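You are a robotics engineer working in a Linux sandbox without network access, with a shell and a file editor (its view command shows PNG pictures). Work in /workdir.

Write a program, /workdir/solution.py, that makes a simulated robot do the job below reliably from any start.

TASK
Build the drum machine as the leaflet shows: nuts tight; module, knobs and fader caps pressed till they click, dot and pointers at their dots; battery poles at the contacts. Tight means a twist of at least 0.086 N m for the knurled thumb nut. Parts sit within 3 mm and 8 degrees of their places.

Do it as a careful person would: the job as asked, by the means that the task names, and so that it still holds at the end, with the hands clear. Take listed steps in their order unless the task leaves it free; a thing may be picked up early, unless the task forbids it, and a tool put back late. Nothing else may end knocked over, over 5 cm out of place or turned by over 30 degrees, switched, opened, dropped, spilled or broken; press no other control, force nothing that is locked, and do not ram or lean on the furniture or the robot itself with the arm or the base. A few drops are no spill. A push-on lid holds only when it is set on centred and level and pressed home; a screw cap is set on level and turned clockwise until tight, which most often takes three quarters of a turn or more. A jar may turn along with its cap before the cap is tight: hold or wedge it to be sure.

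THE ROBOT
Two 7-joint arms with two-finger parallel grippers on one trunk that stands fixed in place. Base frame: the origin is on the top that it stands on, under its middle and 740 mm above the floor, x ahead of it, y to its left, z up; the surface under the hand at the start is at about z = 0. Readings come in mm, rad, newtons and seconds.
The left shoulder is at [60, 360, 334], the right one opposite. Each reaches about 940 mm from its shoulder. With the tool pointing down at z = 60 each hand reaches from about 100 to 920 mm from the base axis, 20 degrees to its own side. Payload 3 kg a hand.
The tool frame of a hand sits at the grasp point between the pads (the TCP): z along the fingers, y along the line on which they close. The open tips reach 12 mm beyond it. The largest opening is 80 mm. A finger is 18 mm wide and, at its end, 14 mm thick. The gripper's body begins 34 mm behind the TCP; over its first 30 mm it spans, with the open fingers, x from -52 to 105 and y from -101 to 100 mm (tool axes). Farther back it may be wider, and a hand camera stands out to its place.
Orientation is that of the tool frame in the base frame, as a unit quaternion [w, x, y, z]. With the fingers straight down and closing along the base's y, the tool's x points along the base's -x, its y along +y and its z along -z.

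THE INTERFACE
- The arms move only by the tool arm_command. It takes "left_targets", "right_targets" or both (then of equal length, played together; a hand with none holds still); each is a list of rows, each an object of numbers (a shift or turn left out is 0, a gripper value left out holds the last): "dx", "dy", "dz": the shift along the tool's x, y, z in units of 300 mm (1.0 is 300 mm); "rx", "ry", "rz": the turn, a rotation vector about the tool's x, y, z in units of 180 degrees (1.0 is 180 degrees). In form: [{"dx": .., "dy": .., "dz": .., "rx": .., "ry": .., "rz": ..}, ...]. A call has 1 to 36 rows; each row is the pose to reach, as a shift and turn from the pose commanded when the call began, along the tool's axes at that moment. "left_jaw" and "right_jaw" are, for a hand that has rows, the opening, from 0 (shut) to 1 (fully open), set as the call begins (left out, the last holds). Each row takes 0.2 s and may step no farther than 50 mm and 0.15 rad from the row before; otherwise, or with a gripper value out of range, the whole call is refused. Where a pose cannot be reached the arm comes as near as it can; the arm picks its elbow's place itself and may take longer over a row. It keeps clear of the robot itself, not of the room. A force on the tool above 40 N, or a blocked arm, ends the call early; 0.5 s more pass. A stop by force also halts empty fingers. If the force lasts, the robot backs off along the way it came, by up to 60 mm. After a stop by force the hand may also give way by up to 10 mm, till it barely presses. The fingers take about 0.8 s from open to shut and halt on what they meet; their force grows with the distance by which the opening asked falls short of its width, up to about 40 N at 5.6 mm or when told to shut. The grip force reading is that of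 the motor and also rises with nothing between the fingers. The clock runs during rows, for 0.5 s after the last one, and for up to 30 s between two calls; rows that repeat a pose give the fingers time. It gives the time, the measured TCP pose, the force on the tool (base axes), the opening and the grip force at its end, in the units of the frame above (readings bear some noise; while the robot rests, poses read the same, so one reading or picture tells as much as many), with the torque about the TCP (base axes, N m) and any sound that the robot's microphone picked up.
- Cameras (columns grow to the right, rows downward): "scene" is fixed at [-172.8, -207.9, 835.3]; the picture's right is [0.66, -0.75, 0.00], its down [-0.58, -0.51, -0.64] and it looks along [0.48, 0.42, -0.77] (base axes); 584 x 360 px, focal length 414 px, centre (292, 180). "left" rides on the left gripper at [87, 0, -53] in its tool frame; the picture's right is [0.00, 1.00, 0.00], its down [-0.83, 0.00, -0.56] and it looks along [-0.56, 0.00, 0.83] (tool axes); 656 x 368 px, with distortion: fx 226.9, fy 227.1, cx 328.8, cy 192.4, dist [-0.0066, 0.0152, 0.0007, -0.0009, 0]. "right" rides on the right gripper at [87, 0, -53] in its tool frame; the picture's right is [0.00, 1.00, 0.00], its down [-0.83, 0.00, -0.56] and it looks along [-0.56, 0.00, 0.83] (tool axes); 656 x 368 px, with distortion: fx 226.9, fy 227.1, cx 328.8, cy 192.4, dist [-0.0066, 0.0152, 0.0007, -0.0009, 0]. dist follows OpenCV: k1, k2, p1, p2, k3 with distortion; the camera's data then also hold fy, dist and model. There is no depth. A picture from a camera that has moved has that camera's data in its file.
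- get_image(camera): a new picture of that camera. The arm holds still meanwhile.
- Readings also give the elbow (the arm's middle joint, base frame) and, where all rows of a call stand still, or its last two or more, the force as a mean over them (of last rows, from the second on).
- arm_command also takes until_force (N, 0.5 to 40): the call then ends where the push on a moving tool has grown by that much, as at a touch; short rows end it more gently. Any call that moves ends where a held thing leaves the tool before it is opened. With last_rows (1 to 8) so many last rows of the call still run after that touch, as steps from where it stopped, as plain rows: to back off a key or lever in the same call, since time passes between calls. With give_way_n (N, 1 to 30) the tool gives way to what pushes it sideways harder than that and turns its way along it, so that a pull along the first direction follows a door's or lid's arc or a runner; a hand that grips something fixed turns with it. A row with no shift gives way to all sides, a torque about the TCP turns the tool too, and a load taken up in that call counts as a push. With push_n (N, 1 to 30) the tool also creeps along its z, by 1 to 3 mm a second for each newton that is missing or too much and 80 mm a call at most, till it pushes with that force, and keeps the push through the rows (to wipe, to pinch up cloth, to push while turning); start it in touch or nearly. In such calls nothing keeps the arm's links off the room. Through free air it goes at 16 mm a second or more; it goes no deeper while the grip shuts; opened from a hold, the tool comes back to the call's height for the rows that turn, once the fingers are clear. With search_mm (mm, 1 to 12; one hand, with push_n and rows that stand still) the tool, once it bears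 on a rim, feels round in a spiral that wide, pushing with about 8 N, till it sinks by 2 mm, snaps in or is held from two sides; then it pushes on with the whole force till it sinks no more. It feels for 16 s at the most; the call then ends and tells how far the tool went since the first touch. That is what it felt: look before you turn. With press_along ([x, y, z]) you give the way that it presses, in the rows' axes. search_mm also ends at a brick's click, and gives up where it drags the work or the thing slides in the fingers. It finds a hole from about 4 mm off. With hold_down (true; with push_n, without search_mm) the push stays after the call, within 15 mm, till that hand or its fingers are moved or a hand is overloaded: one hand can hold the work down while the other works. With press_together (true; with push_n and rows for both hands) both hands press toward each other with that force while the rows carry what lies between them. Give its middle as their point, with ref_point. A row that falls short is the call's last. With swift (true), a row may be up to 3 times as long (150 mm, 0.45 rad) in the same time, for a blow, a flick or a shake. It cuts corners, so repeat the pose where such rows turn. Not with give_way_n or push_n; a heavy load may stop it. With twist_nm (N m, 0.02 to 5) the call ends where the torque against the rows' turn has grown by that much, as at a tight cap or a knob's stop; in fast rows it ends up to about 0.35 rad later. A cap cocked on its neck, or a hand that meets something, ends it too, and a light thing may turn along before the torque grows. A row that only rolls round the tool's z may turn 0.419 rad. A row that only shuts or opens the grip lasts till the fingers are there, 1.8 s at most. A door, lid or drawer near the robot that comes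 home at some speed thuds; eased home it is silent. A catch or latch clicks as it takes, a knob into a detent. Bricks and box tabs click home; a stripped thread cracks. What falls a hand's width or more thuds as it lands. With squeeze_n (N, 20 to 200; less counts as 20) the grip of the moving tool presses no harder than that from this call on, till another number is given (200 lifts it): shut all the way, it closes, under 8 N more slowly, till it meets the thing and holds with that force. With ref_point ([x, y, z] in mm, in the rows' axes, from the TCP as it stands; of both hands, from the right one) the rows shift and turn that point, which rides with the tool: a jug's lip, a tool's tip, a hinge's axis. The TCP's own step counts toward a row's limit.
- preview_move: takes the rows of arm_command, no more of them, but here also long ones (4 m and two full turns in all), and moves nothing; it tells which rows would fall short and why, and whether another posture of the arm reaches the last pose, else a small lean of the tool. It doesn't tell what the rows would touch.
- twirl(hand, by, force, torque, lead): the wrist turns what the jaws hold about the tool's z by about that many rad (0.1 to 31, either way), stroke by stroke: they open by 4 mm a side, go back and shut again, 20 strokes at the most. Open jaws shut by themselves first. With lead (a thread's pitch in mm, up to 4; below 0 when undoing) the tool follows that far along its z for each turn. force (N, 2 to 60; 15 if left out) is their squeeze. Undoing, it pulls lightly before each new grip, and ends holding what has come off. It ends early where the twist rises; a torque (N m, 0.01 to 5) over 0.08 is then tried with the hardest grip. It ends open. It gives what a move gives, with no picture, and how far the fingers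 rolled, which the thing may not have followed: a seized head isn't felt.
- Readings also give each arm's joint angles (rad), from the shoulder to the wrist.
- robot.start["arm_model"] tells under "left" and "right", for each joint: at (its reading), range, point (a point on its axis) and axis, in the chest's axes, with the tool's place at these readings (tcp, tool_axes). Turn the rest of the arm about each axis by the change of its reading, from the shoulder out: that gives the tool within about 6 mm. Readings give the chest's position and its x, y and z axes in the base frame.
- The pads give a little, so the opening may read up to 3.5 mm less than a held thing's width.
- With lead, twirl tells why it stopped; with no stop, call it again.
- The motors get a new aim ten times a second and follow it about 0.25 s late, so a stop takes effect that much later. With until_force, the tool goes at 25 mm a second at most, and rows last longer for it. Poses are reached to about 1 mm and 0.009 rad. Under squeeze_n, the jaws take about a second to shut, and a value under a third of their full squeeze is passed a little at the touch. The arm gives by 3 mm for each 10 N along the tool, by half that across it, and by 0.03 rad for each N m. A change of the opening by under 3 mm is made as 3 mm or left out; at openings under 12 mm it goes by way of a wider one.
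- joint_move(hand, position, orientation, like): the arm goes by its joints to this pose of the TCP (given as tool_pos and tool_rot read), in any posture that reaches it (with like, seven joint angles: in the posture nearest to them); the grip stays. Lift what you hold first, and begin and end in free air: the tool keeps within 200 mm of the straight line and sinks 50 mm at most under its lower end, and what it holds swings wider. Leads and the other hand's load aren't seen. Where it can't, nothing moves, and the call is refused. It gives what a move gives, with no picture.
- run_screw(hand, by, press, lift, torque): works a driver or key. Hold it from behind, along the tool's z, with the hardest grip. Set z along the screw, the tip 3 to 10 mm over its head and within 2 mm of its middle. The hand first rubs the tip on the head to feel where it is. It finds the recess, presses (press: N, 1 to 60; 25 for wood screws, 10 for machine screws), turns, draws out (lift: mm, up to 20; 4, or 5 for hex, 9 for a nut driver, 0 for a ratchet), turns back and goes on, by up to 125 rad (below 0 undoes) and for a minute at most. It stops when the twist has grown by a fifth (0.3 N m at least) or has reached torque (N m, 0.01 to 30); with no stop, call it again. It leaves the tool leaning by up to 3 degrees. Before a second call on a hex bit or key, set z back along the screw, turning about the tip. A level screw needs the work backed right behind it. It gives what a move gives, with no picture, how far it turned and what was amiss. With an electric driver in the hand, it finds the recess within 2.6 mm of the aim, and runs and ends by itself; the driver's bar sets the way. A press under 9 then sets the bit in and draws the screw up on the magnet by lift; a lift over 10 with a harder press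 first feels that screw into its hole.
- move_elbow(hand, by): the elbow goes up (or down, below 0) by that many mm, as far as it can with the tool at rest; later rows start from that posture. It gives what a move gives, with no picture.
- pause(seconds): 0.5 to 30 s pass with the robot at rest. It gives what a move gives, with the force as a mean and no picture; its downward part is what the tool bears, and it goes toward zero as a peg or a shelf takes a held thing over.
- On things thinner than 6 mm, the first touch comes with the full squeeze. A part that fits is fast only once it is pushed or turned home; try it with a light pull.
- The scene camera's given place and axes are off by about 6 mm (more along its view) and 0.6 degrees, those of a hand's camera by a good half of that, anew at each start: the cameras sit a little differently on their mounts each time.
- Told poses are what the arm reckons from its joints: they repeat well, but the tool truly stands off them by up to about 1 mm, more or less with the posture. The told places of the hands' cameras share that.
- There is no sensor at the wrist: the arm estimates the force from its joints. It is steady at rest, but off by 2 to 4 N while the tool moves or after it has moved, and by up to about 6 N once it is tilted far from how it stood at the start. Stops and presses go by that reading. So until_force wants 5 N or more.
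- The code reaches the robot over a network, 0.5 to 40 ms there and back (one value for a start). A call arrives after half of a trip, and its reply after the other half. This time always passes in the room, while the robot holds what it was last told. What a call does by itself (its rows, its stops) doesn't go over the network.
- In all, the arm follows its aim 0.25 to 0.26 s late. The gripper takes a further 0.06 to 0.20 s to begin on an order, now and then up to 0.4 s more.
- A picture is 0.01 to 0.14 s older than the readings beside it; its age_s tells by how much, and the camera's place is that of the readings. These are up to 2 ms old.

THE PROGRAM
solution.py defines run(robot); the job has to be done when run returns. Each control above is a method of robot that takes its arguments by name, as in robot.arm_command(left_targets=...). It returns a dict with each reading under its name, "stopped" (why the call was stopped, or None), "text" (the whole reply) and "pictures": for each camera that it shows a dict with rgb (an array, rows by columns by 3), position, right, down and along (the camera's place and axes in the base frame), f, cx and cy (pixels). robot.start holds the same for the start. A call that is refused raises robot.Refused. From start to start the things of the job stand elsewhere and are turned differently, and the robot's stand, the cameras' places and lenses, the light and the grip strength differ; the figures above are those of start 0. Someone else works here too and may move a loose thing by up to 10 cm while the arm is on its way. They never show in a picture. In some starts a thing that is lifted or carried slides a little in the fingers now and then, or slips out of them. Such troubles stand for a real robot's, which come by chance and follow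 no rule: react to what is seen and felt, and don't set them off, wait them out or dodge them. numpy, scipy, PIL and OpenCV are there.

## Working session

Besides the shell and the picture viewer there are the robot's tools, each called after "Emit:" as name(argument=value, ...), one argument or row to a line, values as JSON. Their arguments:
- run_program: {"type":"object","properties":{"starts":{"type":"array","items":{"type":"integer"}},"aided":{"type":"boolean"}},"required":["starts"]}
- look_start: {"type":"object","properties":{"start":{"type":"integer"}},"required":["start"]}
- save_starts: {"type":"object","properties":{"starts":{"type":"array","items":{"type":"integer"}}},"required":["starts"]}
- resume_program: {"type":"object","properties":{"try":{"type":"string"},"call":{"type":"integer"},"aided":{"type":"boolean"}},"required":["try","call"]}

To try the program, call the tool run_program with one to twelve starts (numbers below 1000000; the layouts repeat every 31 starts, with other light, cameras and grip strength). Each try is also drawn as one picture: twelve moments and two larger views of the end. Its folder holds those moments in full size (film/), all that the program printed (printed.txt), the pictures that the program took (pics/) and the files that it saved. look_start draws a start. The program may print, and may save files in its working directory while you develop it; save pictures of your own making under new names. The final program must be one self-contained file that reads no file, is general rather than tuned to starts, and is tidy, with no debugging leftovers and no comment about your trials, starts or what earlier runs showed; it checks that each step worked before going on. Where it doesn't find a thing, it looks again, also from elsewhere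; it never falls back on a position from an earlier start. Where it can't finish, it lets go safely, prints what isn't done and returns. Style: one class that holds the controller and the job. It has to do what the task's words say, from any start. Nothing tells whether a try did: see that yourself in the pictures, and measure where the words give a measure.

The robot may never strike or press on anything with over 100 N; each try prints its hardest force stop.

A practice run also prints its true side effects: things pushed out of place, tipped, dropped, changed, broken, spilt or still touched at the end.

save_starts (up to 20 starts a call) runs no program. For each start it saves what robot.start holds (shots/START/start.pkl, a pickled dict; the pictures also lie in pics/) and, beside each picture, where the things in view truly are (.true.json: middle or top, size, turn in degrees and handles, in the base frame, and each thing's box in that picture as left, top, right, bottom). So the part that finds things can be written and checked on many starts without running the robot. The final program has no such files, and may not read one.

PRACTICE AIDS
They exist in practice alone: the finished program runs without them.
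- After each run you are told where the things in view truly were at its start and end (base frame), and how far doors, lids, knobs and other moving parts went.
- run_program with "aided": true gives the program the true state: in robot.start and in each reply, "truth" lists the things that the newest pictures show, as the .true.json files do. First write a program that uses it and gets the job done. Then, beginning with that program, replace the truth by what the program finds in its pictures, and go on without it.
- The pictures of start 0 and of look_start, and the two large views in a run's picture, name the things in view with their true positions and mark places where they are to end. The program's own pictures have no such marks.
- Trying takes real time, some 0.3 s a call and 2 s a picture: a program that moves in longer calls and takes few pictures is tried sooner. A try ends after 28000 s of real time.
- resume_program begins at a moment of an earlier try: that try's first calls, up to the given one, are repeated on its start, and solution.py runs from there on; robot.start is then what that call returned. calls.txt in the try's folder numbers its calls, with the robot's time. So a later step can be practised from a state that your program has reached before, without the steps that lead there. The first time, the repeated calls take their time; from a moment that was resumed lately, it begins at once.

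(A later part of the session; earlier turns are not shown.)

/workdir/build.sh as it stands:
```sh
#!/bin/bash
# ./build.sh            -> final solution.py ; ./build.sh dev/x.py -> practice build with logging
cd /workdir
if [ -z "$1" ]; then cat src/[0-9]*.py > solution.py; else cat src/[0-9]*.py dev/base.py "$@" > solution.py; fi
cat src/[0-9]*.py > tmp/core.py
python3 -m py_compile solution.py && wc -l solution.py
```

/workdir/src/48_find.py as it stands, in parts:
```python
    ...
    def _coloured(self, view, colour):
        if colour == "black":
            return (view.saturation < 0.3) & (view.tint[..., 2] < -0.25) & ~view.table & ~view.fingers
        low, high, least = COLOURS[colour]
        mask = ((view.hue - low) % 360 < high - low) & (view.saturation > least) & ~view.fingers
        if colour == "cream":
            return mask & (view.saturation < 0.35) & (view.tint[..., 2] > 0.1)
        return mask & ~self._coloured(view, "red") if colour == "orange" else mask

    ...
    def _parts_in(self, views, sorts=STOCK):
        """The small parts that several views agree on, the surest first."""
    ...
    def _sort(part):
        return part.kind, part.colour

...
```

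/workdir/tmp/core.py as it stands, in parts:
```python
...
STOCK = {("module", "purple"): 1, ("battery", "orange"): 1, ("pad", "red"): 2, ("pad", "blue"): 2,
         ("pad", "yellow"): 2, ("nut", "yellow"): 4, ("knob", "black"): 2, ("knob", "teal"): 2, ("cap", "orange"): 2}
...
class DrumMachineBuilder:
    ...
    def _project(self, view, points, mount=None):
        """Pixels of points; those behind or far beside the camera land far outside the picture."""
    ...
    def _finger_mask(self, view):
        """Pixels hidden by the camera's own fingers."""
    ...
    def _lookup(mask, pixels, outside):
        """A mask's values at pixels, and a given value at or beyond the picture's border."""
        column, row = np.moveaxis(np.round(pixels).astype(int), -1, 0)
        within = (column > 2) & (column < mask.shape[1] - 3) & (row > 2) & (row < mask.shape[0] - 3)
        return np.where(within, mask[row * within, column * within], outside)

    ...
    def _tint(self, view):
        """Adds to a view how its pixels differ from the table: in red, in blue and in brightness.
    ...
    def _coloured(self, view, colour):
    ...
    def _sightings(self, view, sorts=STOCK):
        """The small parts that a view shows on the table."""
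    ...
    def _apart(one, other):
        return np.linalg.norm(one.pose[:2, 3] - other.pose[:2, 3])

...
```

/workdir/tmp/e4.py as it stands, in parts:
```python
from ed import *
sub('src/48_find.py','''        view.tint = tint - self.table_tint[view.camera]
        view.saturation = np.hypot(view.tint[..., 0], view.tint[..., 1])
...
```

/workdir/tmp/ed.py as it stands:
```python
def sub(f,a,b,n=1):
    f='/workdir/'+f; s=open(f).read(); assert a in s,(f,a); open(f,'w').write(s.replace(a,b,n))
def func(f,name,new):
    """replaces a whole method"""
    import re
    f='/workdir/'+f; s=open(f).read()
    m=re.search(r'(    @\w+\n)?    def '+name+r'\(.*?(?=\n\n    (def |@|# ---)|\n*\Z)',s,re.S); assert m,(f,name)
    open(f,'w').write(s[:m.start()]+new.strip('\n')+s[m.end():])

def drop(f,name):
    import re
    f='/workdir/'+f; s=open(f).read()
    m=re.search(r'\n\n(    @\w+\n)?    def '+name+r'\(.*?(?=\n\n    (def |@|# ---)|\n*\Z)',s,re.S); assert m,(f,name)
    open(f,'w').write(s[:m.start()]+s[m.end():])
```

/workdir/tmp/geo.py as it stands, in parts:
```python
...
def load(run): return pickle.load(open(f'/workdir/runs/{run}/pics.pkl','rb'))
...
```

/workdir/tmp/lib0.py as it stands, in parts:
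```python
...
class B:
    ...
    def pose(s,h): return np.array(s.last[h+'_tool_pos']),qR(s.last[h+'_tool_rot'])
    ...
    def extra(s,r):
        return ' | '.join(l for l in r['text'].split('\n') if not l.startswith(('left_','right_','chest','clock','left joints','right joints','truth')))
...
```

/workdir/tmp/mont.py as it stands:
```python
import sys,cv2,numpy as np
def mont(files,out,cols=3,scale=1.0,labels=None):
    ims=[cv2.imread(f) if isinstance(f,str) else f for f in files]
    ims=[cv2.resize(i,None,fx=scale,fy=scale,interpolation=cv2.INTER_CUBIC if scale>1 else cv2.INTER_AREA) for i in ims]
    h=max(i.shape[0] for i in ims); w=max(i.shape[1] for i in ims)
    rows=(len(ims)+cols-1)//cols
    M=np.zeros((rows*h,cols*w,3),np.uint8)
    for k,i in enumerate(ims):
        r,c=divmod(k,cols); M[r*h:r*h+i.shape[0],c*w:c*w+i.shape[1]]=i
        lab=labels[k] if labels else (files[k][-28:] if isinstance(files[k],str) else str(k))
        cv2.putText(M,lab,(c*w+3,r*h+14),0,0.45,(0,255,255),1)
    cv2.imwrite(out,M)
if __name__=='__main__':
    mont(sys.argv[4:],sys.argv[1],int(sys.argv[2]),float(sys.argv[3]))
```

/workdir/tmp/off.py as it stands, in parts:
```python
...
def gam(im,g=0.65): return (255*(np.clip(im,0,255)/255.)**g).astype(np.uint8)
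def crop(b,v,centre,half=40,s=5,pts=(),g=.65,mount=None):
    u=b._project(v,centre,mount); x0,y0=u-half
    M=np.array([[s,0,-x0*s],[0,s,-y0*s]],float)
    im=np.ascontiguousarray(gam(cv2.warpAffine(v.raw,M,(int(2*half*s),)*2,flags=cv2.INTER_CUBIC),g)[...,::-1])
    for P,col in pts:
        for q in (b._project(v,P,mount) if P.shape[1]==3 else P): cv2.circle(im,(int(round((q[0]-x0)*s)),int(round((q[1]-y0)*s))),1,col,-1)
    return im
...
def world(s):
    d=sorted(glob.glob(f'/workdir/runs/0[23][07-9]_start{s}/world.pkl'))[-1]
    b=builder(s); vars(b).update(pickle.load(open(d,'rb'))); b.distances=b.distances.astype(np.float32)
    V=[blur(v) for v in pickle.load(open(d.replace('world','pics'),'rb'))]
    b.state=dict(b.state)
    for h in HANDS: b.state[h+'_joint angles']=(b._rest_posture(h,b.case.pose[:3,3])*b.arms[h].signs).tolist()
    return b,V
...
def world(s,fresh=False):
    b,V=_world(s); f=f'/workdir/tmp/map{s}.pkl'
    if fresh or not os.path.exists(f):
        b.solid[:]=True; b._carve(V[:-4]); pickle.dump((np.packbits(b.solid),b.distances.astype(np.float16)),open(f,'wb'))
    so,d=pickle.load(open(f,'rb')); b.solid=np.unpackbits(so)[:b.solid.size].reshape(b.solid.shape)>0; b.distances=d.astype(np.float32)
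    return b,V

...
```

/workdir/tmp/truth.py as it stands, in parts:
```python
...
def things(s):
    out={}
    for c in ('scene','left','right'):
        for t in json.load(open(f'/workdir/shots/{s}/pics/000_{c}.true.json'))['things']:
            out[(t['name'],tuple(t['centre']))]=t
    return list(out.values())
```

Emit:
run_program(
  starts=[59,60,61],
  aided=true,
)

```text
start 59: the program ran to its end; ended at 85 s after 49 calls; force stops 0; side effects: none; picture: runs/039_start59/film.png
truly, at the start (base frame, mm): drum machine case middle [264.0, 126.0, 26.0], turned -6.0 degrees; square battery middle [452.0, 216.0, 9.0], turned 97.0 degrees; red drum pad middle [292.0, -97.0, 9.0], turned -107.0 degrees; blue drum pad middle [53.0, -248.0, 9.0], turned -108.0 degrees; yellow drum pad middle [224.0, -129.0, 9.0], turned 156.0 degrees; blue drum pad middle [366.0, -116.0, 9.0], turned 4.0 degrees; yellow drum pad middle [535.0, -262.0, 9.0], turned -6.0 degrees; red drum pad middle [439.0, 47.0, 9.0], turned -91.0 degrees; face plate middle [317.0, 409.0, 9.0], turned -58.0 degrees; sound module middle [468.0, 117.0, 8.0], turned 115.0 degrees; knurled thumb nut middle [439.0, -18.0, 6.0], turned -171.0 degrees; knurled thumb nut middle [473.0, -150.0, 6.0], turned 160.0 degrees; knurled thumb nut middle [379.0, -186.0, 6.0], turned -132.0 degrees; knurled thumb nut middle [349.0, -273.0, 6.0], turned 149.0 degrees; black pointer knob middle [240.0, -28.0, 9.0], turned -81.0 degrees; teal pointer knob middle [420.0, -229.0, 9.0], turned -62.0 degrees
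truly, at the end (base frame, mm): drum machine case middle [264.0, 126.0, 26.0], turned -6.0 degrees; square battery middle [452.0, 216.0, 9.0], turned 97.0 degrees; red drum pad middle [292.0, -97.0, 9.0], turned -107.0 degrees; blue drum pad middle [53.0, -248.0, 9.0], turned -108.0 degrees; yellow drum pad middle [224.0, -129.0, 9.0], turned 156.0 degrees; blue drum pad middle [366.0, -116.0, 9.0], turned 4.0 degrees; yellow drum pad middle [535.0, -262.0, 9.0], turned -6.0 degrees; red drum pad middle [439.0, 47.0, 9.0], turned -91.0 degrees; face plate middle [317.0, 409.0, 9.0], turned -58.0 degrees; sound module middle [468.0, 117.0, 8.0], turned 115.0 degrees; knurled thumb nut middle [439.0, -18.0, 6.0], turned -171.0 degrees; knurled thumb nut middle [473.0, -150.0, 6.0], turned 160.0 degrees; knurled thumb nut middle [379.0, -186.0, 6.0], turned -132.0 degrees; knurled thumb nut middle [349.0, -273.0, 6.0], turned 149.0 degrees; black pointer knob middle [240.0, -28.0, 9.0], turned -81.0 degrees; teal pointer knob middle [420.0, -229.0, 9.0], turned -62.0 degrees

start 60: the program ran to its end; ended at 88 s after 50 calls; force stops 0; side effects: none; picture: runs/039_start60/film.png
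truly, at the start (base frame, mm): drum machine case middle [333.0, 206.0, 26.0], turned -87.0 degrees; square battery middle [448.0, 566.0, 9.0], turned -103.0 degrees; red drum pad middle [212.0, -169.0, 9.0], turned -129.0 degrees; blue drum pad middle [120.0, -147.0, 9.0], turned -149.0 degrees; yellow drum pad middle [142.0, 29.0, 9.0], turned 18.0 degrees; blue drum pad middle [490.0, 95.0, 9.0], turned -99.0 degrees; yellow drum pad middle [241.0, 33.0, 9.0], turned 174.0 degrees; red drum pad middle [198.0, -89.0, 9.0], turned 88.0 degrees; face plate middle [283.0, 533.0, 9.0], turned -2.0 degrees; sound module middle [468.0, 304.0, 8.0], turned 20.0 degrees; knurled thumb nut middle [199.0, 265.0, 6.0], turned 24.0 degrees; knurled thumb nut middle [594.0, -116.0, 6.0], turned -175.0 degrees; knurled thumb nut middle [278.0, -12.0, 6.0], turned -172.0 degrees; knurled thumb nut middle [393.0, -159.0, 6.0], turned -68.0 degrees; black pointer knob middle [345.0, -9.0, 9.0], turned -108.0 degrees; teal pointer knob middle [274.0, -104.0, 9.0], turned 95.0 degrees
truly, at the end (base frame, mm): drum machine case middle [333.0, 206.0, 26.0], turned -87.0 degrees; square battery middle [448.0, 566.0, 9.0], turned -103.0 degrees; red drum pad middle [212.0, -169.0, 9.0], turned -129.0 degrees; blue drum pad middle [120.0, -147.0, 9.0], turned -149.0 degrees; yellow drum pad middle [142.0, 29.0, 9.0], turned 18.0 degrees; blue drum pad middle [490.0, 95.0, 9.0], turned -99.0 degrees; yellow drum pad middle [241.0, 33.0, 9.0], turned 174.0 degrees; red drum pad middle [198.0, -89.0, 9.0], turned 88.0 degrees; face plate middle [283.0, 533.0, 9.0], turned -2.0 degrees; sound module middle [468.0, 304.0, 8.0], turned 20.0 degrees; knurled thumb nut middle [199.0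, 265.0, 6.0], turned 24.0 degrees; knurled thumb nut middle [594.0, -116.0, 6.0], turned -175.0 degrees; knurled thumb nut middle [278.0, -12.0, 6.0], turned -172.0 degrees; knurled thumb nut middle [393.0, -159.0, 6.0], turned -68.0 degrees; black pointer knob middle [345.0, -9.0, 9.0], turned -108.0 degrees; teal pointer knob middle [274.0, -104.0, 9.0], turned 95.0 degrees

start 61: the program ran to its end; ended at 80 s after 48 calls; force stops 0; side effects: none; picture: runs/039_start61/film.png
truly, at the start (base frame, mm): drum machine case middle [315.0, 52.0, 26.0], turned -92.0 degrees; square battery middle [570.0, 316.0, 9.0], turned -49.0 degrees; red drum pad middle [458.0, -36.0, 9.0], turned 4.0 degrees; blue drum pad middle [282.0, -224.0, 9.0], turned 50.0 degrees; yellow drum pad middle [244.0, -123.0, 9.0], turned 66.0 degrees; blue drum pad middle [315.0, -158.0, 9.0], turned 81.0 degrees; yellow drum pad middle [123.0, -5.0, 9.0], turned 175.0 degrees; face plate middle [219.0, 345.0, 9.0], turned -90.0 degrees; sound module middle [483.0, 212.0, 8.0], turned 136.0 degrees; knurled thumb nut middle [485.0, 99.0, 6.0], turned 25.0 degrees; knurled thumb nut middle [197.0, -204.0, 6.0], turned 54.0 degrees; knurled thumb nut middle [489.0, -163.0, 6.0], turned 118.0 degrees; knurled thumb nut middle [365.0, -299.0, 6.0], turned 85.0 degrees; black pointer knob middle [384.0, -124.0, 9.0], turned -55.0 degrees; teal pointer knob middle [382.0, -241.0, 9.0], turned -69.0 degrees; black pointer knob middle [452.0, -177.0, 9.0], turned -88.0 degrees
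truly, at the end (base frame, mm): drum machine case middle [315.0, 52.0, 26.0], turned -92.0 degrees; square battery middle [570.0, 316.0, 9.0], turned -49.0 degrees; red drum pad middle [458.0, -36.0, 9.0], turned 4.0 degrees; blue drum pad middle [282.0, -224.0, 9.0], turned 50.0 degrees; yellow drum pad middle [244.0, -123.0, 9.0], turned 66.0 degrees; blue drum pad middle [315.0, -158.0, 9.0], turned 81.0 degrees; yellow drum pad middle [123.0, -5.0, 9.0], turned 175.0 degrees; face plate middle [219.0, 345.0, 9.0], turned -90.0 degrees; sound module middle [483.0, 212.0, 8.0], turned 136.0 degrees; knurled thumb nut middle [485.0, 99.0, 6.0], turned 25.0 degrees; knurled thumb nut middle [489.0, -163.0, 6.0], turned 118.0 degrees; knurled thumb nut middle [365.0, -299.0, 6.0], turned 85.0 degrees; black pointer knob middle [384.0, -124.0, 9.0], turned -55.0 degrees; teal pointer knob middle [382.0, -241.0, 9.0], turned -69.0 degrees; black pointer knob middle [452.0, -177.0, 9.0], turned -88.0 degrees; teal pointer knob middle [302.0, -303.0, 9.0], turned 152.0 degrees
```

```bash
cd /workdir/tmp && cat t55.py t54.py truth.py; ls ../shots | wc -l; python3 t55.py 39 59 60 61
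```

```text
from off import *
from collections import Counter
run=sys.argv[1]
for s in map(int,sys.argv[2:]):
    b,V=rworld(run,s); T={}
    for m in V.meta[:16]:
        for t in m.truth or []: T[t['name'],tuple(np.round(np.array(t['centre'][:2])/3))]=t
    out=[]
    for p in b.loose:
        c=[t for t in T.values() if p.kind in t['name'] and (p.kind not in('pad','knob') or p.colour in t['name'])]
        d=min([np.hypot(*(np.array(t['centre'][:2])-p.pose[:2,3])) for t in c],default=999)
        if d>5: out.append(f"{p.colour} {p.kind} {p.pose[:2,3].round()} d{d:.0f} s{p.score:.1f}")
    miss=Counter(STOCK)-Counter(b._sort(p) for p in b.loose)
    print(s,s%31,len(b.loose),'missing',dict(miss),out)
from off import *
# t54.py RUN s:i,j@x,y,z ... big crops round a point, with the case's works drawn
run=int(sys.argv[1]); ims=[]
for a in sys.argv[2:]:
    a,c=a.split('@'); c=np.array(eval(c),float); s,ii=a.split(':'); b,V=rworld(run,int(s))
    for i in map(int,ii.split(',')):
        v=V[i]; P=b._apply(v.case,np.vstack([b._ring(6,0,x,y,52)[::3] for x,y in SHAFTS]))
        im=crop(b,v,c,half=65,s=2.6,g=.8,pts=[(P,(0,255,0))]); cv2.putText(im,f'{s}:{i} {v.tag}',(3,14),0,.45,(255,255,255)); ims.append(im)
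n=min(4,len(ims)); ims+= [np.zeros_like(ims[0])]*(-len(ims)%n)
cv2.imwrite('/workdir/tmp/a.png',np.vstack([np.hstack(ims[i:i+n]) for i in range(0,len(ims),n)]))
import json,glob,numpy as np
def things(s):
    out={}
    for c in ('scene','left','right'):
        for t in json.load(open(f'/workdir/shots/{s}/pics/000_{c}.true.json'))['things']:
            out[(t['name'],tuple(t['centre']))]=t
    return list(out.values())
31
59 28 19 missing {} ['orange cap [ 424. -179.] d999 s6.1', 'orange cap [495.  36.] d999 s6.0', 'teal knob [ 409. -278.] d50 s5.0', 'black knob [326. -47.] d88 s4.2']
60 29 19 missing {} ['orange cap [444.  19.] d999 s6.1', 'orange battery [447. 558.] d8 s4.9', 'teal knob [ 329. -164.] d81 s5.5', 'orange cap [421. -22.] d999 s4.9']
61 30 19 missing {} ['orange cap [ 532. -257.] d999 s6.2', 'orange cap [ 402. -175.] d999 s6.1', 'orange battery [576. 310.] d9 s4.4', 'teal knob [ 301. -302.] d102 s5.3', 'black knob [ 404. -956.] d781 s0.4']
```

```bash
cd /workdir/tmp && cat > t60.py <<'E'
from off import *
import truth
ALL={}
for s in range(31):
    b,V=world(s); T={}
    for t in truth.things(s)+[t for v in V for t in (v.truth or [])]:
        if not any(o['name']==t['name'] and np.hypot(*(np.array(o['centre'][:2])-t['centre'][:2]))<8 for o in T.values()): T[len(T)]=t
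    ALL[s]=list(T.values())
    blk=[t['centre'][:2] for t in ALL[s] if 'black' in t['name']]
    found=[(p.pose[:2,3].round().tolist(),round(float(p.score),1)) for p in b.loose if p.colour=='black']
    print(s,len(T),len(V),blk,found)
pickle.dump(ALL,open('truth_all.pkl','wb'))
E
python3 t60.py
```

```text
0 16 16 [[485.0, 108.0]] [([484.0, 106.0], 3.8), ([293.0, 99.0], 2.4)]
1 18 31 [[318.0, -93.0], [408.0, -101.0]] [([317.0, -93.0], 2.4), ([409.0, -101.0], 2.2)]
2 16 16 [[395.0, 124.0]] [([393.0, 124.0], 2.9), ([426.0, 63.0], 0.8)]
3 16 16 [[448.0, 44.0]] [([282.0, -140.0], 2.2), ([447.0, 46.0], 2.1)]
4 17 16 [[335.0, -116.0], [400.0, -160.0]] [([335.0, -117.0], 2.5), ([400.0, -161.0], 2.4)]
5 18 34 [[481.0, 4.0]] [([460.0, -60.0], 3.4), ([481.0, 3.0], 3.0)]
6 16 16 [[288.0, -129.0]] [([287.0, -127.0], 0.7), ([402.0, -903.0], 0.3)]
7 16 16 [[359.0, -49.0]] [([359.0, -50.0], 3.5), ([395.0, 11.0], 3.1)]
8 17 16 [[362.0, -244.0], [409.0, -277.0]] [([407.0, -277.0], 3.8), ([361.0, -244.0], 2.7)]
9 16 16 [[299.0, -143.0]] [([299.0, -142.0], 3.8), ([322.0, -199.0], 2.3)]
10 16 16 [[465.0, 199.0]] [([493.0, 90.0], 2.8), ([410.0, -711.0], 0.4)]
11 16 16 [[341.0, -83.0]] [([405.0, -832.0], 0.9), ([56.0, -239.0], 0.6)]
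12 16 16 [[324.0, 122.0]] [([324.0, 122.0], 4.7), ([496.0, 111.0], 4.4)]
13 16 16 [[405.0, -89.0]] [([407.0, -90.0], 2.1), ([401.0, -138.0], 1.6)]
14 16 16 [[370.0, -88.0], [412.0, -137.0]] [([369.0, -87.0], 3.7), ([410.0, -136.0], 2.0)]
15 17 16 [[493.0, -76.0], [355.0, -150.0]] [([493.0, -75.0], 2.6), ([353.0, -149.0], 2.0)]
16 17 16 [[341.0, -188.0], [461.0, -295.0]] [([342.0, -189.0], 2.6), ([462.0, -295.0], 1.5)]
17 16 16 [[417.0, -279.0]] []
18 16 16 [[377.0, -81.0]] [([378.0, -81.0], 1.7), ([323.0, -164.0], 1.5)]
19 16 16 [[359.0, -123.0]] [([409.0, -125.0], 2.3), ([359.0, -125.0], 2.2)]
20 20 16 [[368.0, -264.0], [391.0, -118.0]] [([367.0, -264.0], 3.6), ([392.0, -118.0], 3.1)]
21 17 16 [[346.0, -139.0], [417.0, -189.0]] []
22 20 16 [[235.0, -56.0], [372.0, -174.0]] [([236.0, -57.0], 0.9), ([405.0, -901.0], 0.3)]
23 17 16 [[341.0, -106.0], [444.0, -89.0]] [([340.0, -107.0], 0.7), ([405.0, -903.0], 0.4)]
24 16 16 [[355.0, 132.0]] [([354.0, 130.0], 4.4), ([301.0, 33.0], 3.3)]
25 18 16 [[440.0, -46.0], [447.0, -137.0]] [([440.0, -46.0], 1.6)]
26 16 16 [[457.0, -34.0]] [([457.0, -35.0], 1.6), ([300.0, -104.0], 1.2)]
27 19 16 [[466.0, 10.0], [410.0, -144.0]] [([466.0, 9.0], 1.7), ([410.0, -145.0], 0.7)]
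28 16 16 [[240.0, -28.0]] [([326.0, -47.0], 4.2), ([239.0, -28.0], 3.5)]
29 17 16 [[345.0, -9.0], [385.0, -115.0]] [([344.0, -8.0], 3.9), ([385.0, -116.0], 3.8)]
30 17 16 [[384.0, -124.0], [452.0, -177.0]] [([383.0, -124.0], 1.4), ([404.0, -956.0], 0.4)]
```

```bash
cd /workdir/tmp && cat > t61.py <<'E'
from off import *
ALL=pickle.load(open('truth_all.pkl','rb')); rows=[]
for s in map(int,sys.argv[1:]):
    b,V=world(s); V=V[-16:-4] if len(V)==16 else V[:12]
    t=[t for t in ALL[s] if 'black' in t['name']][0]; c=np.array([*t['centre'][:2],9.])
    vs=sorted([v for v in V if not b._lookup(b._finger_mask(v),b._project(v,c),True)],key=lambda v:np.linalg.norm(v.centre-c))[:3]; row=[]
    for v in vs:
        b._tint(v); im=crop(b,v,c,half=18,s=5,g=.8); cv2.putText(im,f'{s}',(3,14),0,.45,(255,255,255))
        m=NS(**vars(v)); m.raw=(np.dstack([b._coloured(v,'black'),v.table,0*v.table])*255).astype(np.uint8)
        row+=[im,crop(b,m,c,half=18,s=5)]
        u=np.round(b._project(v,c+[0,0,0])).astype(int); T=v.tint[u[1]-2:u[1]+3,u[0]-2:u[0]+3].reshape(-1,3)
        print(s,'tint',np.median(T,0),'rgb',np.median(v.rgb[u[1]-2:u[1]+3,u[0]-2:u[0]+3].reshape(-1,3),0),'table',np.median(v.rgb[v.table],0),b.table_tint[v.camera])
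    rows.append(np.hstack(row))
cv2.imwrite('a.png',np.vstack(rows))
E
python3 t61.py 11 17 21 23 12
```

```text
11 tint [ 0.14  0.17 -0.2 ] rgb [66.5  64.81 59.69] table [78.51 88.64 68.87] [-0.11 -0.24  4.45]
11 tint [ 0.15  0.13 -0.54] rgb [46.52 45.16 39.43] table [79.75 89.99 69.8 ] [-0.11 -0.24  4.45]
11 tint [ 0.16  0.13 -0.52] rgb [46.17 46.65 39.66] table [76.83 89.38 70.  ] [-0.14 -0.23  4.45]
17 tint [ 0.15  0.17 -0.36] rgb [66.65 60.18 52.45] table [91.76 99.89 72.82] [-0.08 -0.3   4.55]
17 tint [ 0.15  0.16 -0.69] rgb [45.95 42.22 36.02] table [91.47 99.9  72.44] [-0.08 -0.3   4.55]
17 tint [ 0.14  0.16 -0.02] rgb [104.9   99.39  85.13] table [103.16 112.05  82.38] [-0.08 -0.3   4.55]
21 tint [ 0.15  0.16 -0.36] rgb [60.51 55.53 46.37] table [84.39 91.52 65.67] [-0.08 -0.31  4.48]
21 tint [ 0.15  0.16 -0.08] rgb [83.82 77.17 65.7 ] table [87.36 94.76 67.97] [-0.08 -0.31  4.48]
21 tint [ 0.15  0.18 -0.53] rgb [51.38 46.91 41.1 ] table [87.83 95.   68.35] [-0.08 -0.31  4.48]
23 tint [ 0.15  0.18 -0.39] rgb [63.16 53.98 47.29] table [89.9  93.72 67.44] [-0.04 -0.31  4.54]
23 tint [ 0.15  0.15 -0.79] rgb [41.95 37.06 30.77] table [94.61 98.44 71.11] [-0.04 -0.31  4.54]
23 tint [0.12 0.18 0.01] rgb [104.7   95.56  82.38] table [101.32 105.11  76.43] [-0.04 -0.31  4.54]
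12 tint [ 0.16  0.15 -0.78] rgb [39.73 35.66 29.97] table [87.2  94.47 69.09] [-0.08 -0.3   4.5 ]
12 tint [ 0.15  0.18 -0.14] rgb [79.26 73.93 65.35] table [88.21 96.41 70.03] [-0.08 -0.3   4.5 ]
12 tint [ 0.14  0.19 -0.42] rgb [55.28 53.25 46.31] table [83.8  94.48 67.8 ] [-0.11 -0.31  4.38]
```

View /workdir/tmp/a.png

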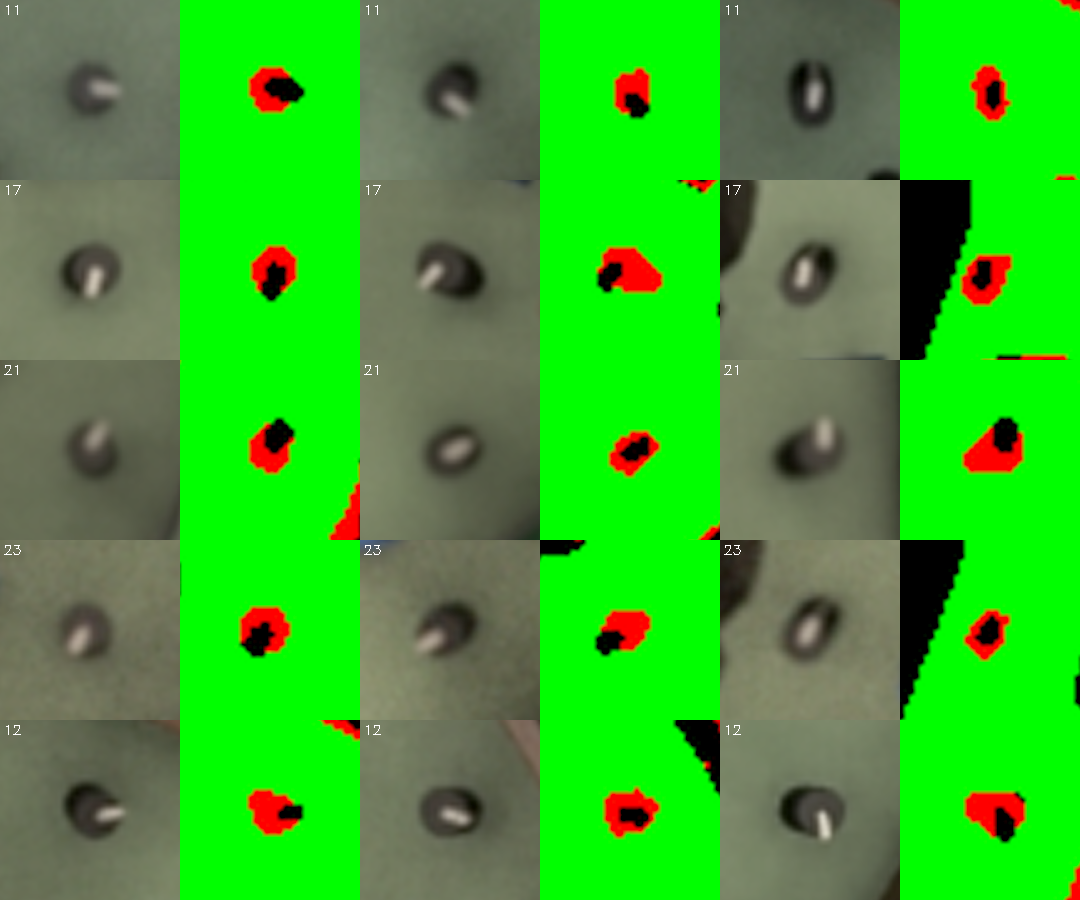

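```bash
cd /workdir/tmp && python3 - <<'E'
from ed import *
sub('src/48_find.py','''            return (view.saturation < 0.3) & (view.tint[..., 2] < -0.25) & ~view.table & ~view.fingers
''','''            grey = (view.saturation < 0.3) & ~view.table & ~view.fingers
            return ndimage.binary_dilation(grey & (view.tint[..., 2] < -0.2), iterations=3, mask=grey)
''')
E
cat > t62.py <<'E'
from off import *
from collections import Counter
ALL=pickle.load(open('truth_all.pkl','rb'))
for s in map(int,sys.argv[1:]):
    b,V=world(s); V=[v for v in V if v.tag=='survey' and v.centre[2]>400][:12]
    P=b._parts_in(V); n=Counter(); out=[]; extra=[]
    for p in P:
        n[b._sort(p)]+=1
        c=[t for t in ALL[s] if p.kind in t['name'] and (p.kind not in('pad','knob') or p.colour in t['name'])]
        d=min([np.hypot(*(np.array(t['centre'][:2])-p.pose[:2,3])) for t in c],default=999)
        if n[b._sort(p)]>STOCK[b._sort(p)]: extra.append(f"{p.colour} {p.kind} {p.pose[:2,3].round()} s{p.score:.1f}")
        elif p.colour=='black' or p.score<2 or 5<d<30: out.append(f"{p.colour[:3]} {p.kind} d{d:.0f} s{p.score:.1f}")
    print(s,len(V),'missing',dict(Counter(STOCK)-n),out,'EXTRA',extra)
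E
cd .. && ./build.sh >/dev/null; cd tmp; export OPENBLAS_NUM_THREADS=1; (python3 t62.py $(seq 0 15) > o1.txt & python3 t62.py $(seq 16 30) > o2.txt; wait); cat o1.txt o2.txt | sed "s/'//g; s/missing {} //"
```

```text
0 12 [ora battery d8 s4.6, bla knob d1 s4.7, bla knob d192 s4.1] EXTRA [yellow pad [ 310. -570.] s1.6, yellow pad [ 426. -461.] s1.0, yellow pad [ 232. -722.] s0.3]
1 12 [bla knob d1 s4.2, bla knob d1 s3.7] EXTRA [yellow pad [ 429. -670.] s0.5, yellow pad [ 300. -787.] s0.5, yellow pad [ 223. -928.] s0.3, black knob [ 403. -900.] s0.3]
2 12 [ora battery d7 s5.3, bla knob d0 s5.0, bla knob d69 s4.3] EXTRA [yellow pad [ 309. -570.] s1.4, yellow pad [ 228. -724.] s1.0, black knob [ 402. -785.] s0.5, yellow pad [ 426. -332.] s0.5]
3 12 [bla knob d1 s4.8, bla knob d248 s4.3] EXTRA [yellow pad [ 304. -335.] s0.8, black knob [  54. -445.] s0.5, yellow pad [ 431. -670.] s0.5, yellow pad [ 302. -787.] s0.5, black knob [ 406. -902.] s0.3]
4 12 [bla knob d1 s4.4, bla knob d1 s4.3, yel nut d1 s1.7, red pad d1 s1.5] EXTRA [black knob [ 445. -834.] s0.6, yellow pad [ 431. -671.] s0.5, black knob [ 407. -900.] s0.3, black knob [  45. -445.] s0.3, yellow pad [ 226. -929.] s0.3]
5 12 [bla knob d67 s3.8, bla knob d1 s3.8] EXTRA [yellow pad [ 304. -466.] s1.2, yellow pad [ 430. -724.] s1.0, black knob [ 406. -955.] s0.4, yellow pad [ 234. -959.] s0.4, yellow pad [ 301. -395.] s0.4]
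6 12 [ora battery d5 s5.0, bla knob d1 s4.0, bla knob d152 s3.8, yel nut d3 s2.0] EXTRA [yellow pad [ 428. -671.] s1.1, yellow pad [ 303. -335.] s0.9, yellow pad [ 223. -924.] s0.4, yellow pad [ 305. -767.] s0.4, black knob [ 402. -903.] s0.3, yellow pad [ 295. -415.] s0.3]
7 12 [ora battery d9 s5.5, bla knob d70 s5.0, bla knob d1 s3.6] EXTRA [orange battery [  313. -1016.] s0.4, yellow pad [ 308. -676.] s1.0, yellow pad [ 427. -437.] s0.7, yellow pad [ 300. -233.] s0.6]
8 12 [bla knob d1 s5.1, bla knob d2 s4.5, red pad d2 s1.4] EXTRA [yellow pad [ 310. -549.] s1.4, yellow pad [ 309. -625.] s0.8, yellow pad [ 429. -735.] s0.8, yellow pad [ 429. -883.] s0.6, yellow pad [ 307. -963.] s0.4]
9 12 [bla knob d1 s4.5, bla knob d61 s4.3] EXTRA [yellow pad [ 425. -523.] s1.2, yellow pad [ 430. -669.] s1.0, yellow pad [ 303. -335.] s0.9, black knob [  46. -446.] s0.5, yellow pad [ 308. -767.] s0.5, yellow pad [ 226. -924.] s0.4, black knob [ 406. -899.] s0.3, yellow pad [ 296. -415.] s0.3]
10 12 [ora battery d8 s3.9, bla knob d113 s4.7, bla knob d1 s3.3] EXTRA [yellow pad [ 311. -572.] s1.6, yellow pad [ 426. -314.] s0.6, yellow pad [ 233. -724.] s0.3]
11 12 [bla knob d0 s3.2, bla knob d56 s2.6] EXTRA [yellow pad [ 424. -524.] s1.2, yellow pad [ 303. -335.] s0.9, yellow pad [ 300. -788.] s0.5, yellow pad [ 429. -671.] s0.4, yellow pad [ 295. -414.] s0.3]
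12 12 [ora battery d9 s4.3, bla knob d1 s5.2, bla knob d173 s4.9] EXTRA [yellow pad [ 308. -569.] s1.4, yellow pad [ 425. -332.] s0.5, yellow pad [ 231. -721.] s0.3]
13 12 [ora battery d8 s4.6, bla knob d49 s3.9, bla knob d1 s3.5] EXTRA [yellow pad [ 426. -524.] s1.2, yellow pad [ 317. -358.] s0.6, yellow pad [ 430. -671.] s0.4, yellow pad [ 308. -412.] s0.3]
14 12 [bla knob d2 s5.0, bla knob d1 s4.1] EXTRA [yellow pad [ 429. -669.] s0.5, yellow pad [ 295. -414.] s0.5, black knob [ 405. -900.] s0.3, yellow pad [ 303. -764.] s0.3]
15 12 [ora battery d7 s5.4, bla knob d1 s4.4, bla knob d1 s4.2] EXTRA [yellow pad [ 428. -669.] s1.1, yellow pad [ 302. -335.] s0.8, yellow pad [ 300. -787.] s0.5, black knob [ 404. -900.] s0.4, yellow pad [ 224. -926.] s0.3, yellow pad [ 295. -415.] s0.3]
16 12 [ora battery d8 s6.3, bla knob d2 s4.8, bla knob d0 s4.0, yel nut d1 s2.0] EXTRA [black knob [ 407. -938.] s1.0, yellow pad [ 431. -776.] s0.8, yellow pad [ 309. -518.] s0.7, yellow pad [ 430. -629.] s0.5]
17 12 [ora battery d5 s4.1, bla knob d0 s3.0, bla knob d134 s2.6] EXTRA [orange battery [262. 536.] s1.6, yellow pad [ 309. -547.] s1.6, orange battery [ 605. 1109.] s0.3, yellow pad [ 429. -734.] s1.1, blue pad [205. 934.] s1.1, yellow pad [ 308. -624.] s0.9, yellow pad [ 430. -881.] s0.6, yellow pad [ 309. -958.] s0.4, black knob [616. 939.] s0.4]
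18 12 [ora battery d5 s4.7, bla knob d98 s4.2, bla knob d1 s3.6, red pad d1 s1.6] EXTRA [yellow pad [ 255. -334.] s1.2, yellow pad [ 378. -669.] s1.1, yellow pad [ 256. -782.] s1.0, yellow pad [ 255. -410.] s0.8, black knob [ 427. -828.] s0.4]
19 12 [ora battery d8 s4.6, bla knob d52 s4.3, bla knob d1 s4.0, blu pad d1 s1.7] EXTRA [yellow pad [ 429. -672.] s1.1, yellow pad [ 303. -336.] s0.8, yellow pad [ 300. -790.] s0.5, yellow pad [ 224. -928.] s0.4, black knob [ 404. -904.] s0.3]
20 12 [bla knob d1 s5.1, bla knob d1 s4.4, yel nut d2 s0.4] EXTRA [yellow pad [ 430. -777.] s0.8, yellow pad [ 296. -524.] s0.6]
21 12 [bla knob d1 s3.3, bla knob d1 s2.5] EXTRA [yellow pad [ 421. -778.] s0.7, yellow pad [ 308. -518.] s0.6, yellow pad [ 430. -628.] s0.3]
22 12 [ora battery d9 s6.6, bla knob d1 s3.6, bla knob d1 s3.1] EXTRA [yellow pad [ 429. -671.] s0.5, yellow pad [ 224. -932.] s0.3, black knob [ 405. -901.] s0.3]
23 12 [ora battery d9 s5.5, bla knob d2 s3.6, bla knob d2 s3.4] EXTRA [yellow pad [ 431. -672.] s1.0, yellow pad [ 306. -336.] s0.8, yellow pad [ 310. -767.] s0.5, yellow pad [ 226. -927.] s0.4, black knob [ 405. -903.] s0.4]
24 12 [bla knob d112 s5.7, ora battery d9 s4.7, bla knob d1 s5.1] EXTRA [yellow pad [ 309. -571.] s1.5, black knob [ 402. -785.] s0.5, yellow pad [ 232. -722.] s0.3]
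25 12 [bla knob d1 s3.9, bla knob d0 s3.8, blu pad d1 s1.4] EXTRA [yellow pad [ 424. -525.] s1.2, yellow pad [ 429. -672.] s1.0, yellow pad [ 307. -413.] s0.4, yellow pad [ 306. -770.] s0.4, yellow pad [ 224. -927.] s0.3]
26 12 [ora battery d9 s4.3, bla knob d1 s3.6, bla knob d173 s3.6] EXTRA [yellow pad [ 425. -524.] s1.2, yellow pad [ 429. -671.] s0.5, yellow pad [ 300. -789.] s0.5, black knob [ 404. -905.] s0.4, yellow pad [ 222. -933.] s0.3]
27 12 [ora battery d9 s6.3, bla knob d1 s3.4, bla knob d1 s3.4, blu pad d1 s1.7] EXTRA [yellow pad [ 309. -341.] s1.8, yellow pad [ 429. -672.] s1.1, yellow pad [ 432. -527.] s0.7, yellow pad [ 308. -767.] s0.5, yellow pad [ 226. -924.] s0.3, black knob [ 406. -901.] s0.3, yellow pad [ 296. -416.] s0.3]
28 12 [bla knob d89 s4.3, bla knob d0 s4.0, blu pad d1 s0.9] EXTRA [yellow pad [ 303. -336.] s0.8, black knob [ 481. -839.] s0.6, yellow pad [ 430. -671.] s0.5, black knob [ 406. -903.] s0.4, yellow pad [ 305. -760.] s0.3, yellow pad [ 224. -932.] s0.3, yellow pad [ 296. -416.] s0.3]
29 12 [ora battery d8 s4.4, bla knob d1 s5.2, bla knob d1 s4.5] EXTRA [yellow pad [ 426. -566.] s1.2, yellow pad [ 310. -678.] s0.9, yellow pad [ 428. -438.] s0.8, yellow pad [ 300. -234.] s0.6, red pad [ 311. -743.] s0.3]
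30 12 [ora battery d9 s4.8, bla knob d1 s4.1, bla knob d1 s3.1, red pad d2 s1.4] EXTRA [yellow pad [ 428. -722.] s1.0, yellow pad [ 305. -464.] s0.6, yellow pad [ 300. -393.] s0.4, black knob [ 404. -956.] s0.4]
```

```bash
cd /workdir/tmp && cat > t63.py <<'E'
from off import *
ims=[]
for s,c in [(27,(309,-341)),(27,(429,-672)),(0,(310,-570)),(17,(262,536)),(17,(205,934))]:
    b,V=world(s); V=[v for v in V if v.tag=='survey' and v.centre[2]>400][:12]
    for v in V:
        for p in b._sightings(v):
            if np.hypot(*(p.pose[:2,3]-c))<16:
                im=np.ascontiguousarray(gam(v.raw,.8)[...,::-1]); u=b._project(v,p.pose[:3,3]).astype(int); cv2.circle(im,tuple(map(int,u)),16,(0,0,255),1); cv2.putText(im,f'{s} {c} {p.colour} {p.kind}',(3,14),0,.5,(255,255,255)); ims.append(cv2.resize(im,None,fx=.8,fy=.8))
ims=ims[:8]; ims+=[0*ims[0]]*(len(ims)%2)
cv2.imwrite('a.png',np.vstack([np.hstack(ims[i:i+2]) for i in range(0,len(ims),2)]))
E
python3 t63.py
```

```text
(no output)
```

View /workdir/tmp/a.png

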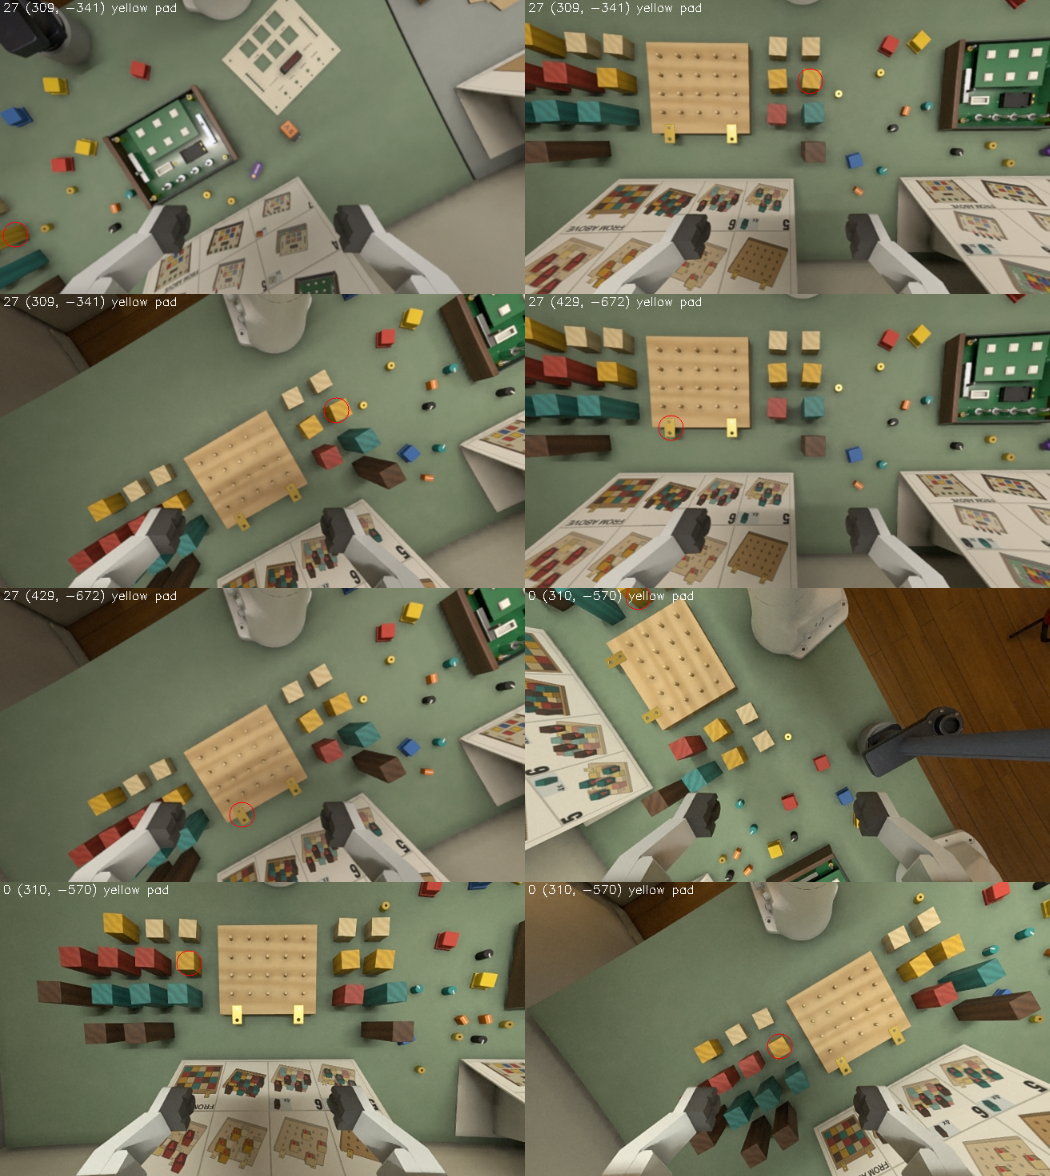

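```bash
cd /workdir/tmp && cat > t64.py <<'E'
from off import *
ALL=pickle.load(open('truth_all.pkl','rb')); R=[]
for s in map(int,sys.argv[1:]):
    b,V=world(s); V=[v for v in V if v.tag=='survey' and v.centre[2]>400][:12]
    S=[x for v in V for x in b._sightings(v)]
    P=b._parts_in(V)
    for p in P:
        same=[round(x.score,2) for x in S if b._sort(x)==b._sort(p) and b._apart(x,p)<16]
        c=[t for t in ALL[s] if p.kind in t['name'] and (p.kind not in('pad','knob') or p.colour in t['name'])]
        d=min([np.hypot(*(np.array(t['centre'][:2])-p.pose[:2,3])) for t in c],default=999)
        if p.score<2.1 and (d<10 or p.score>1.15): print(s,'TRUE ' if d<10 else 'false',p.colour,p.kind,p.pose[:2,3].round(),round(p.score,1),same)
E
export OPENBLAS_NUM_THREADS=1; (python3 t64.py 0 4 6 8 16 17 18 > o1.txt & python3 t64.py 19 20 25 27 28 30 > o2.txt; wait); cat o1.txt o2.txt | sed 's/np.float64//g; s/[()]//g'
```

```text
0 false yellow pad [ 310. -570.] 1.6 [0.59, 0.51, 0.67]
4 TRUE  yellow nut [ 102. -184.] 1.7 [0.78, 0.91]
4 TRUE  red pad [ 46. -90.] 1.5 [0.76, 0.79]
6 TRUE  red pad [ 135. -129.] 2.0 [0.77, 0.78, 0.65]
6 TRUE  yellow nut [304. 250.] 2.0 [0.75, 0.88, 0.77]
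8 false yellow pad [ 310. -549.] 1.4 [0.55, 0.5, 0.59]
8 TRUE  red pad [ 156. -498.] 1.4 [0.6, 0.81]
16 TRUE  yellow nut [ 115. -188.] 2.0 [0.71, 0.89, 0.37]
17 false orange battery [262. 536.] 1.6 [0.48, 0.53, 0.47, 0.47]
17 false yellow pad [ 309. -547.] 1.6 [0.57, 0.54, 0.68]
18 TRUE  red pad [  60. -122.] 1.6 [0.77, 0.81]
18 false yellow pad [ 255. -334.] 1.2 [0.49, 0.57, 0.57]
19 TRUE  blue pad [  98. -236.] 1.7 [0.9, 0.81]
20 TRUE  yellow nut [ 195. -358.] 0.4 [0.81]
25 TRUE  blue pad [  73. -216.] 1.4 [0.51, 0.93]
25 false yellow pad [ 424. -525.] 1.2 [0.52, 0.56, 0.48]
27 false yellow pad [ 309. -341.] 1.8 [0.74, 0.59, 0.56]
27 TRUE  blue pad [  87. -182.] 1.7 [0.8, 0.93]
28 TRUE  blue pad [  52. -249.] 0.9 [0.9]
30 TRUE  red pad [  85. -207.] 1.4 [0.55, 0.84]
```

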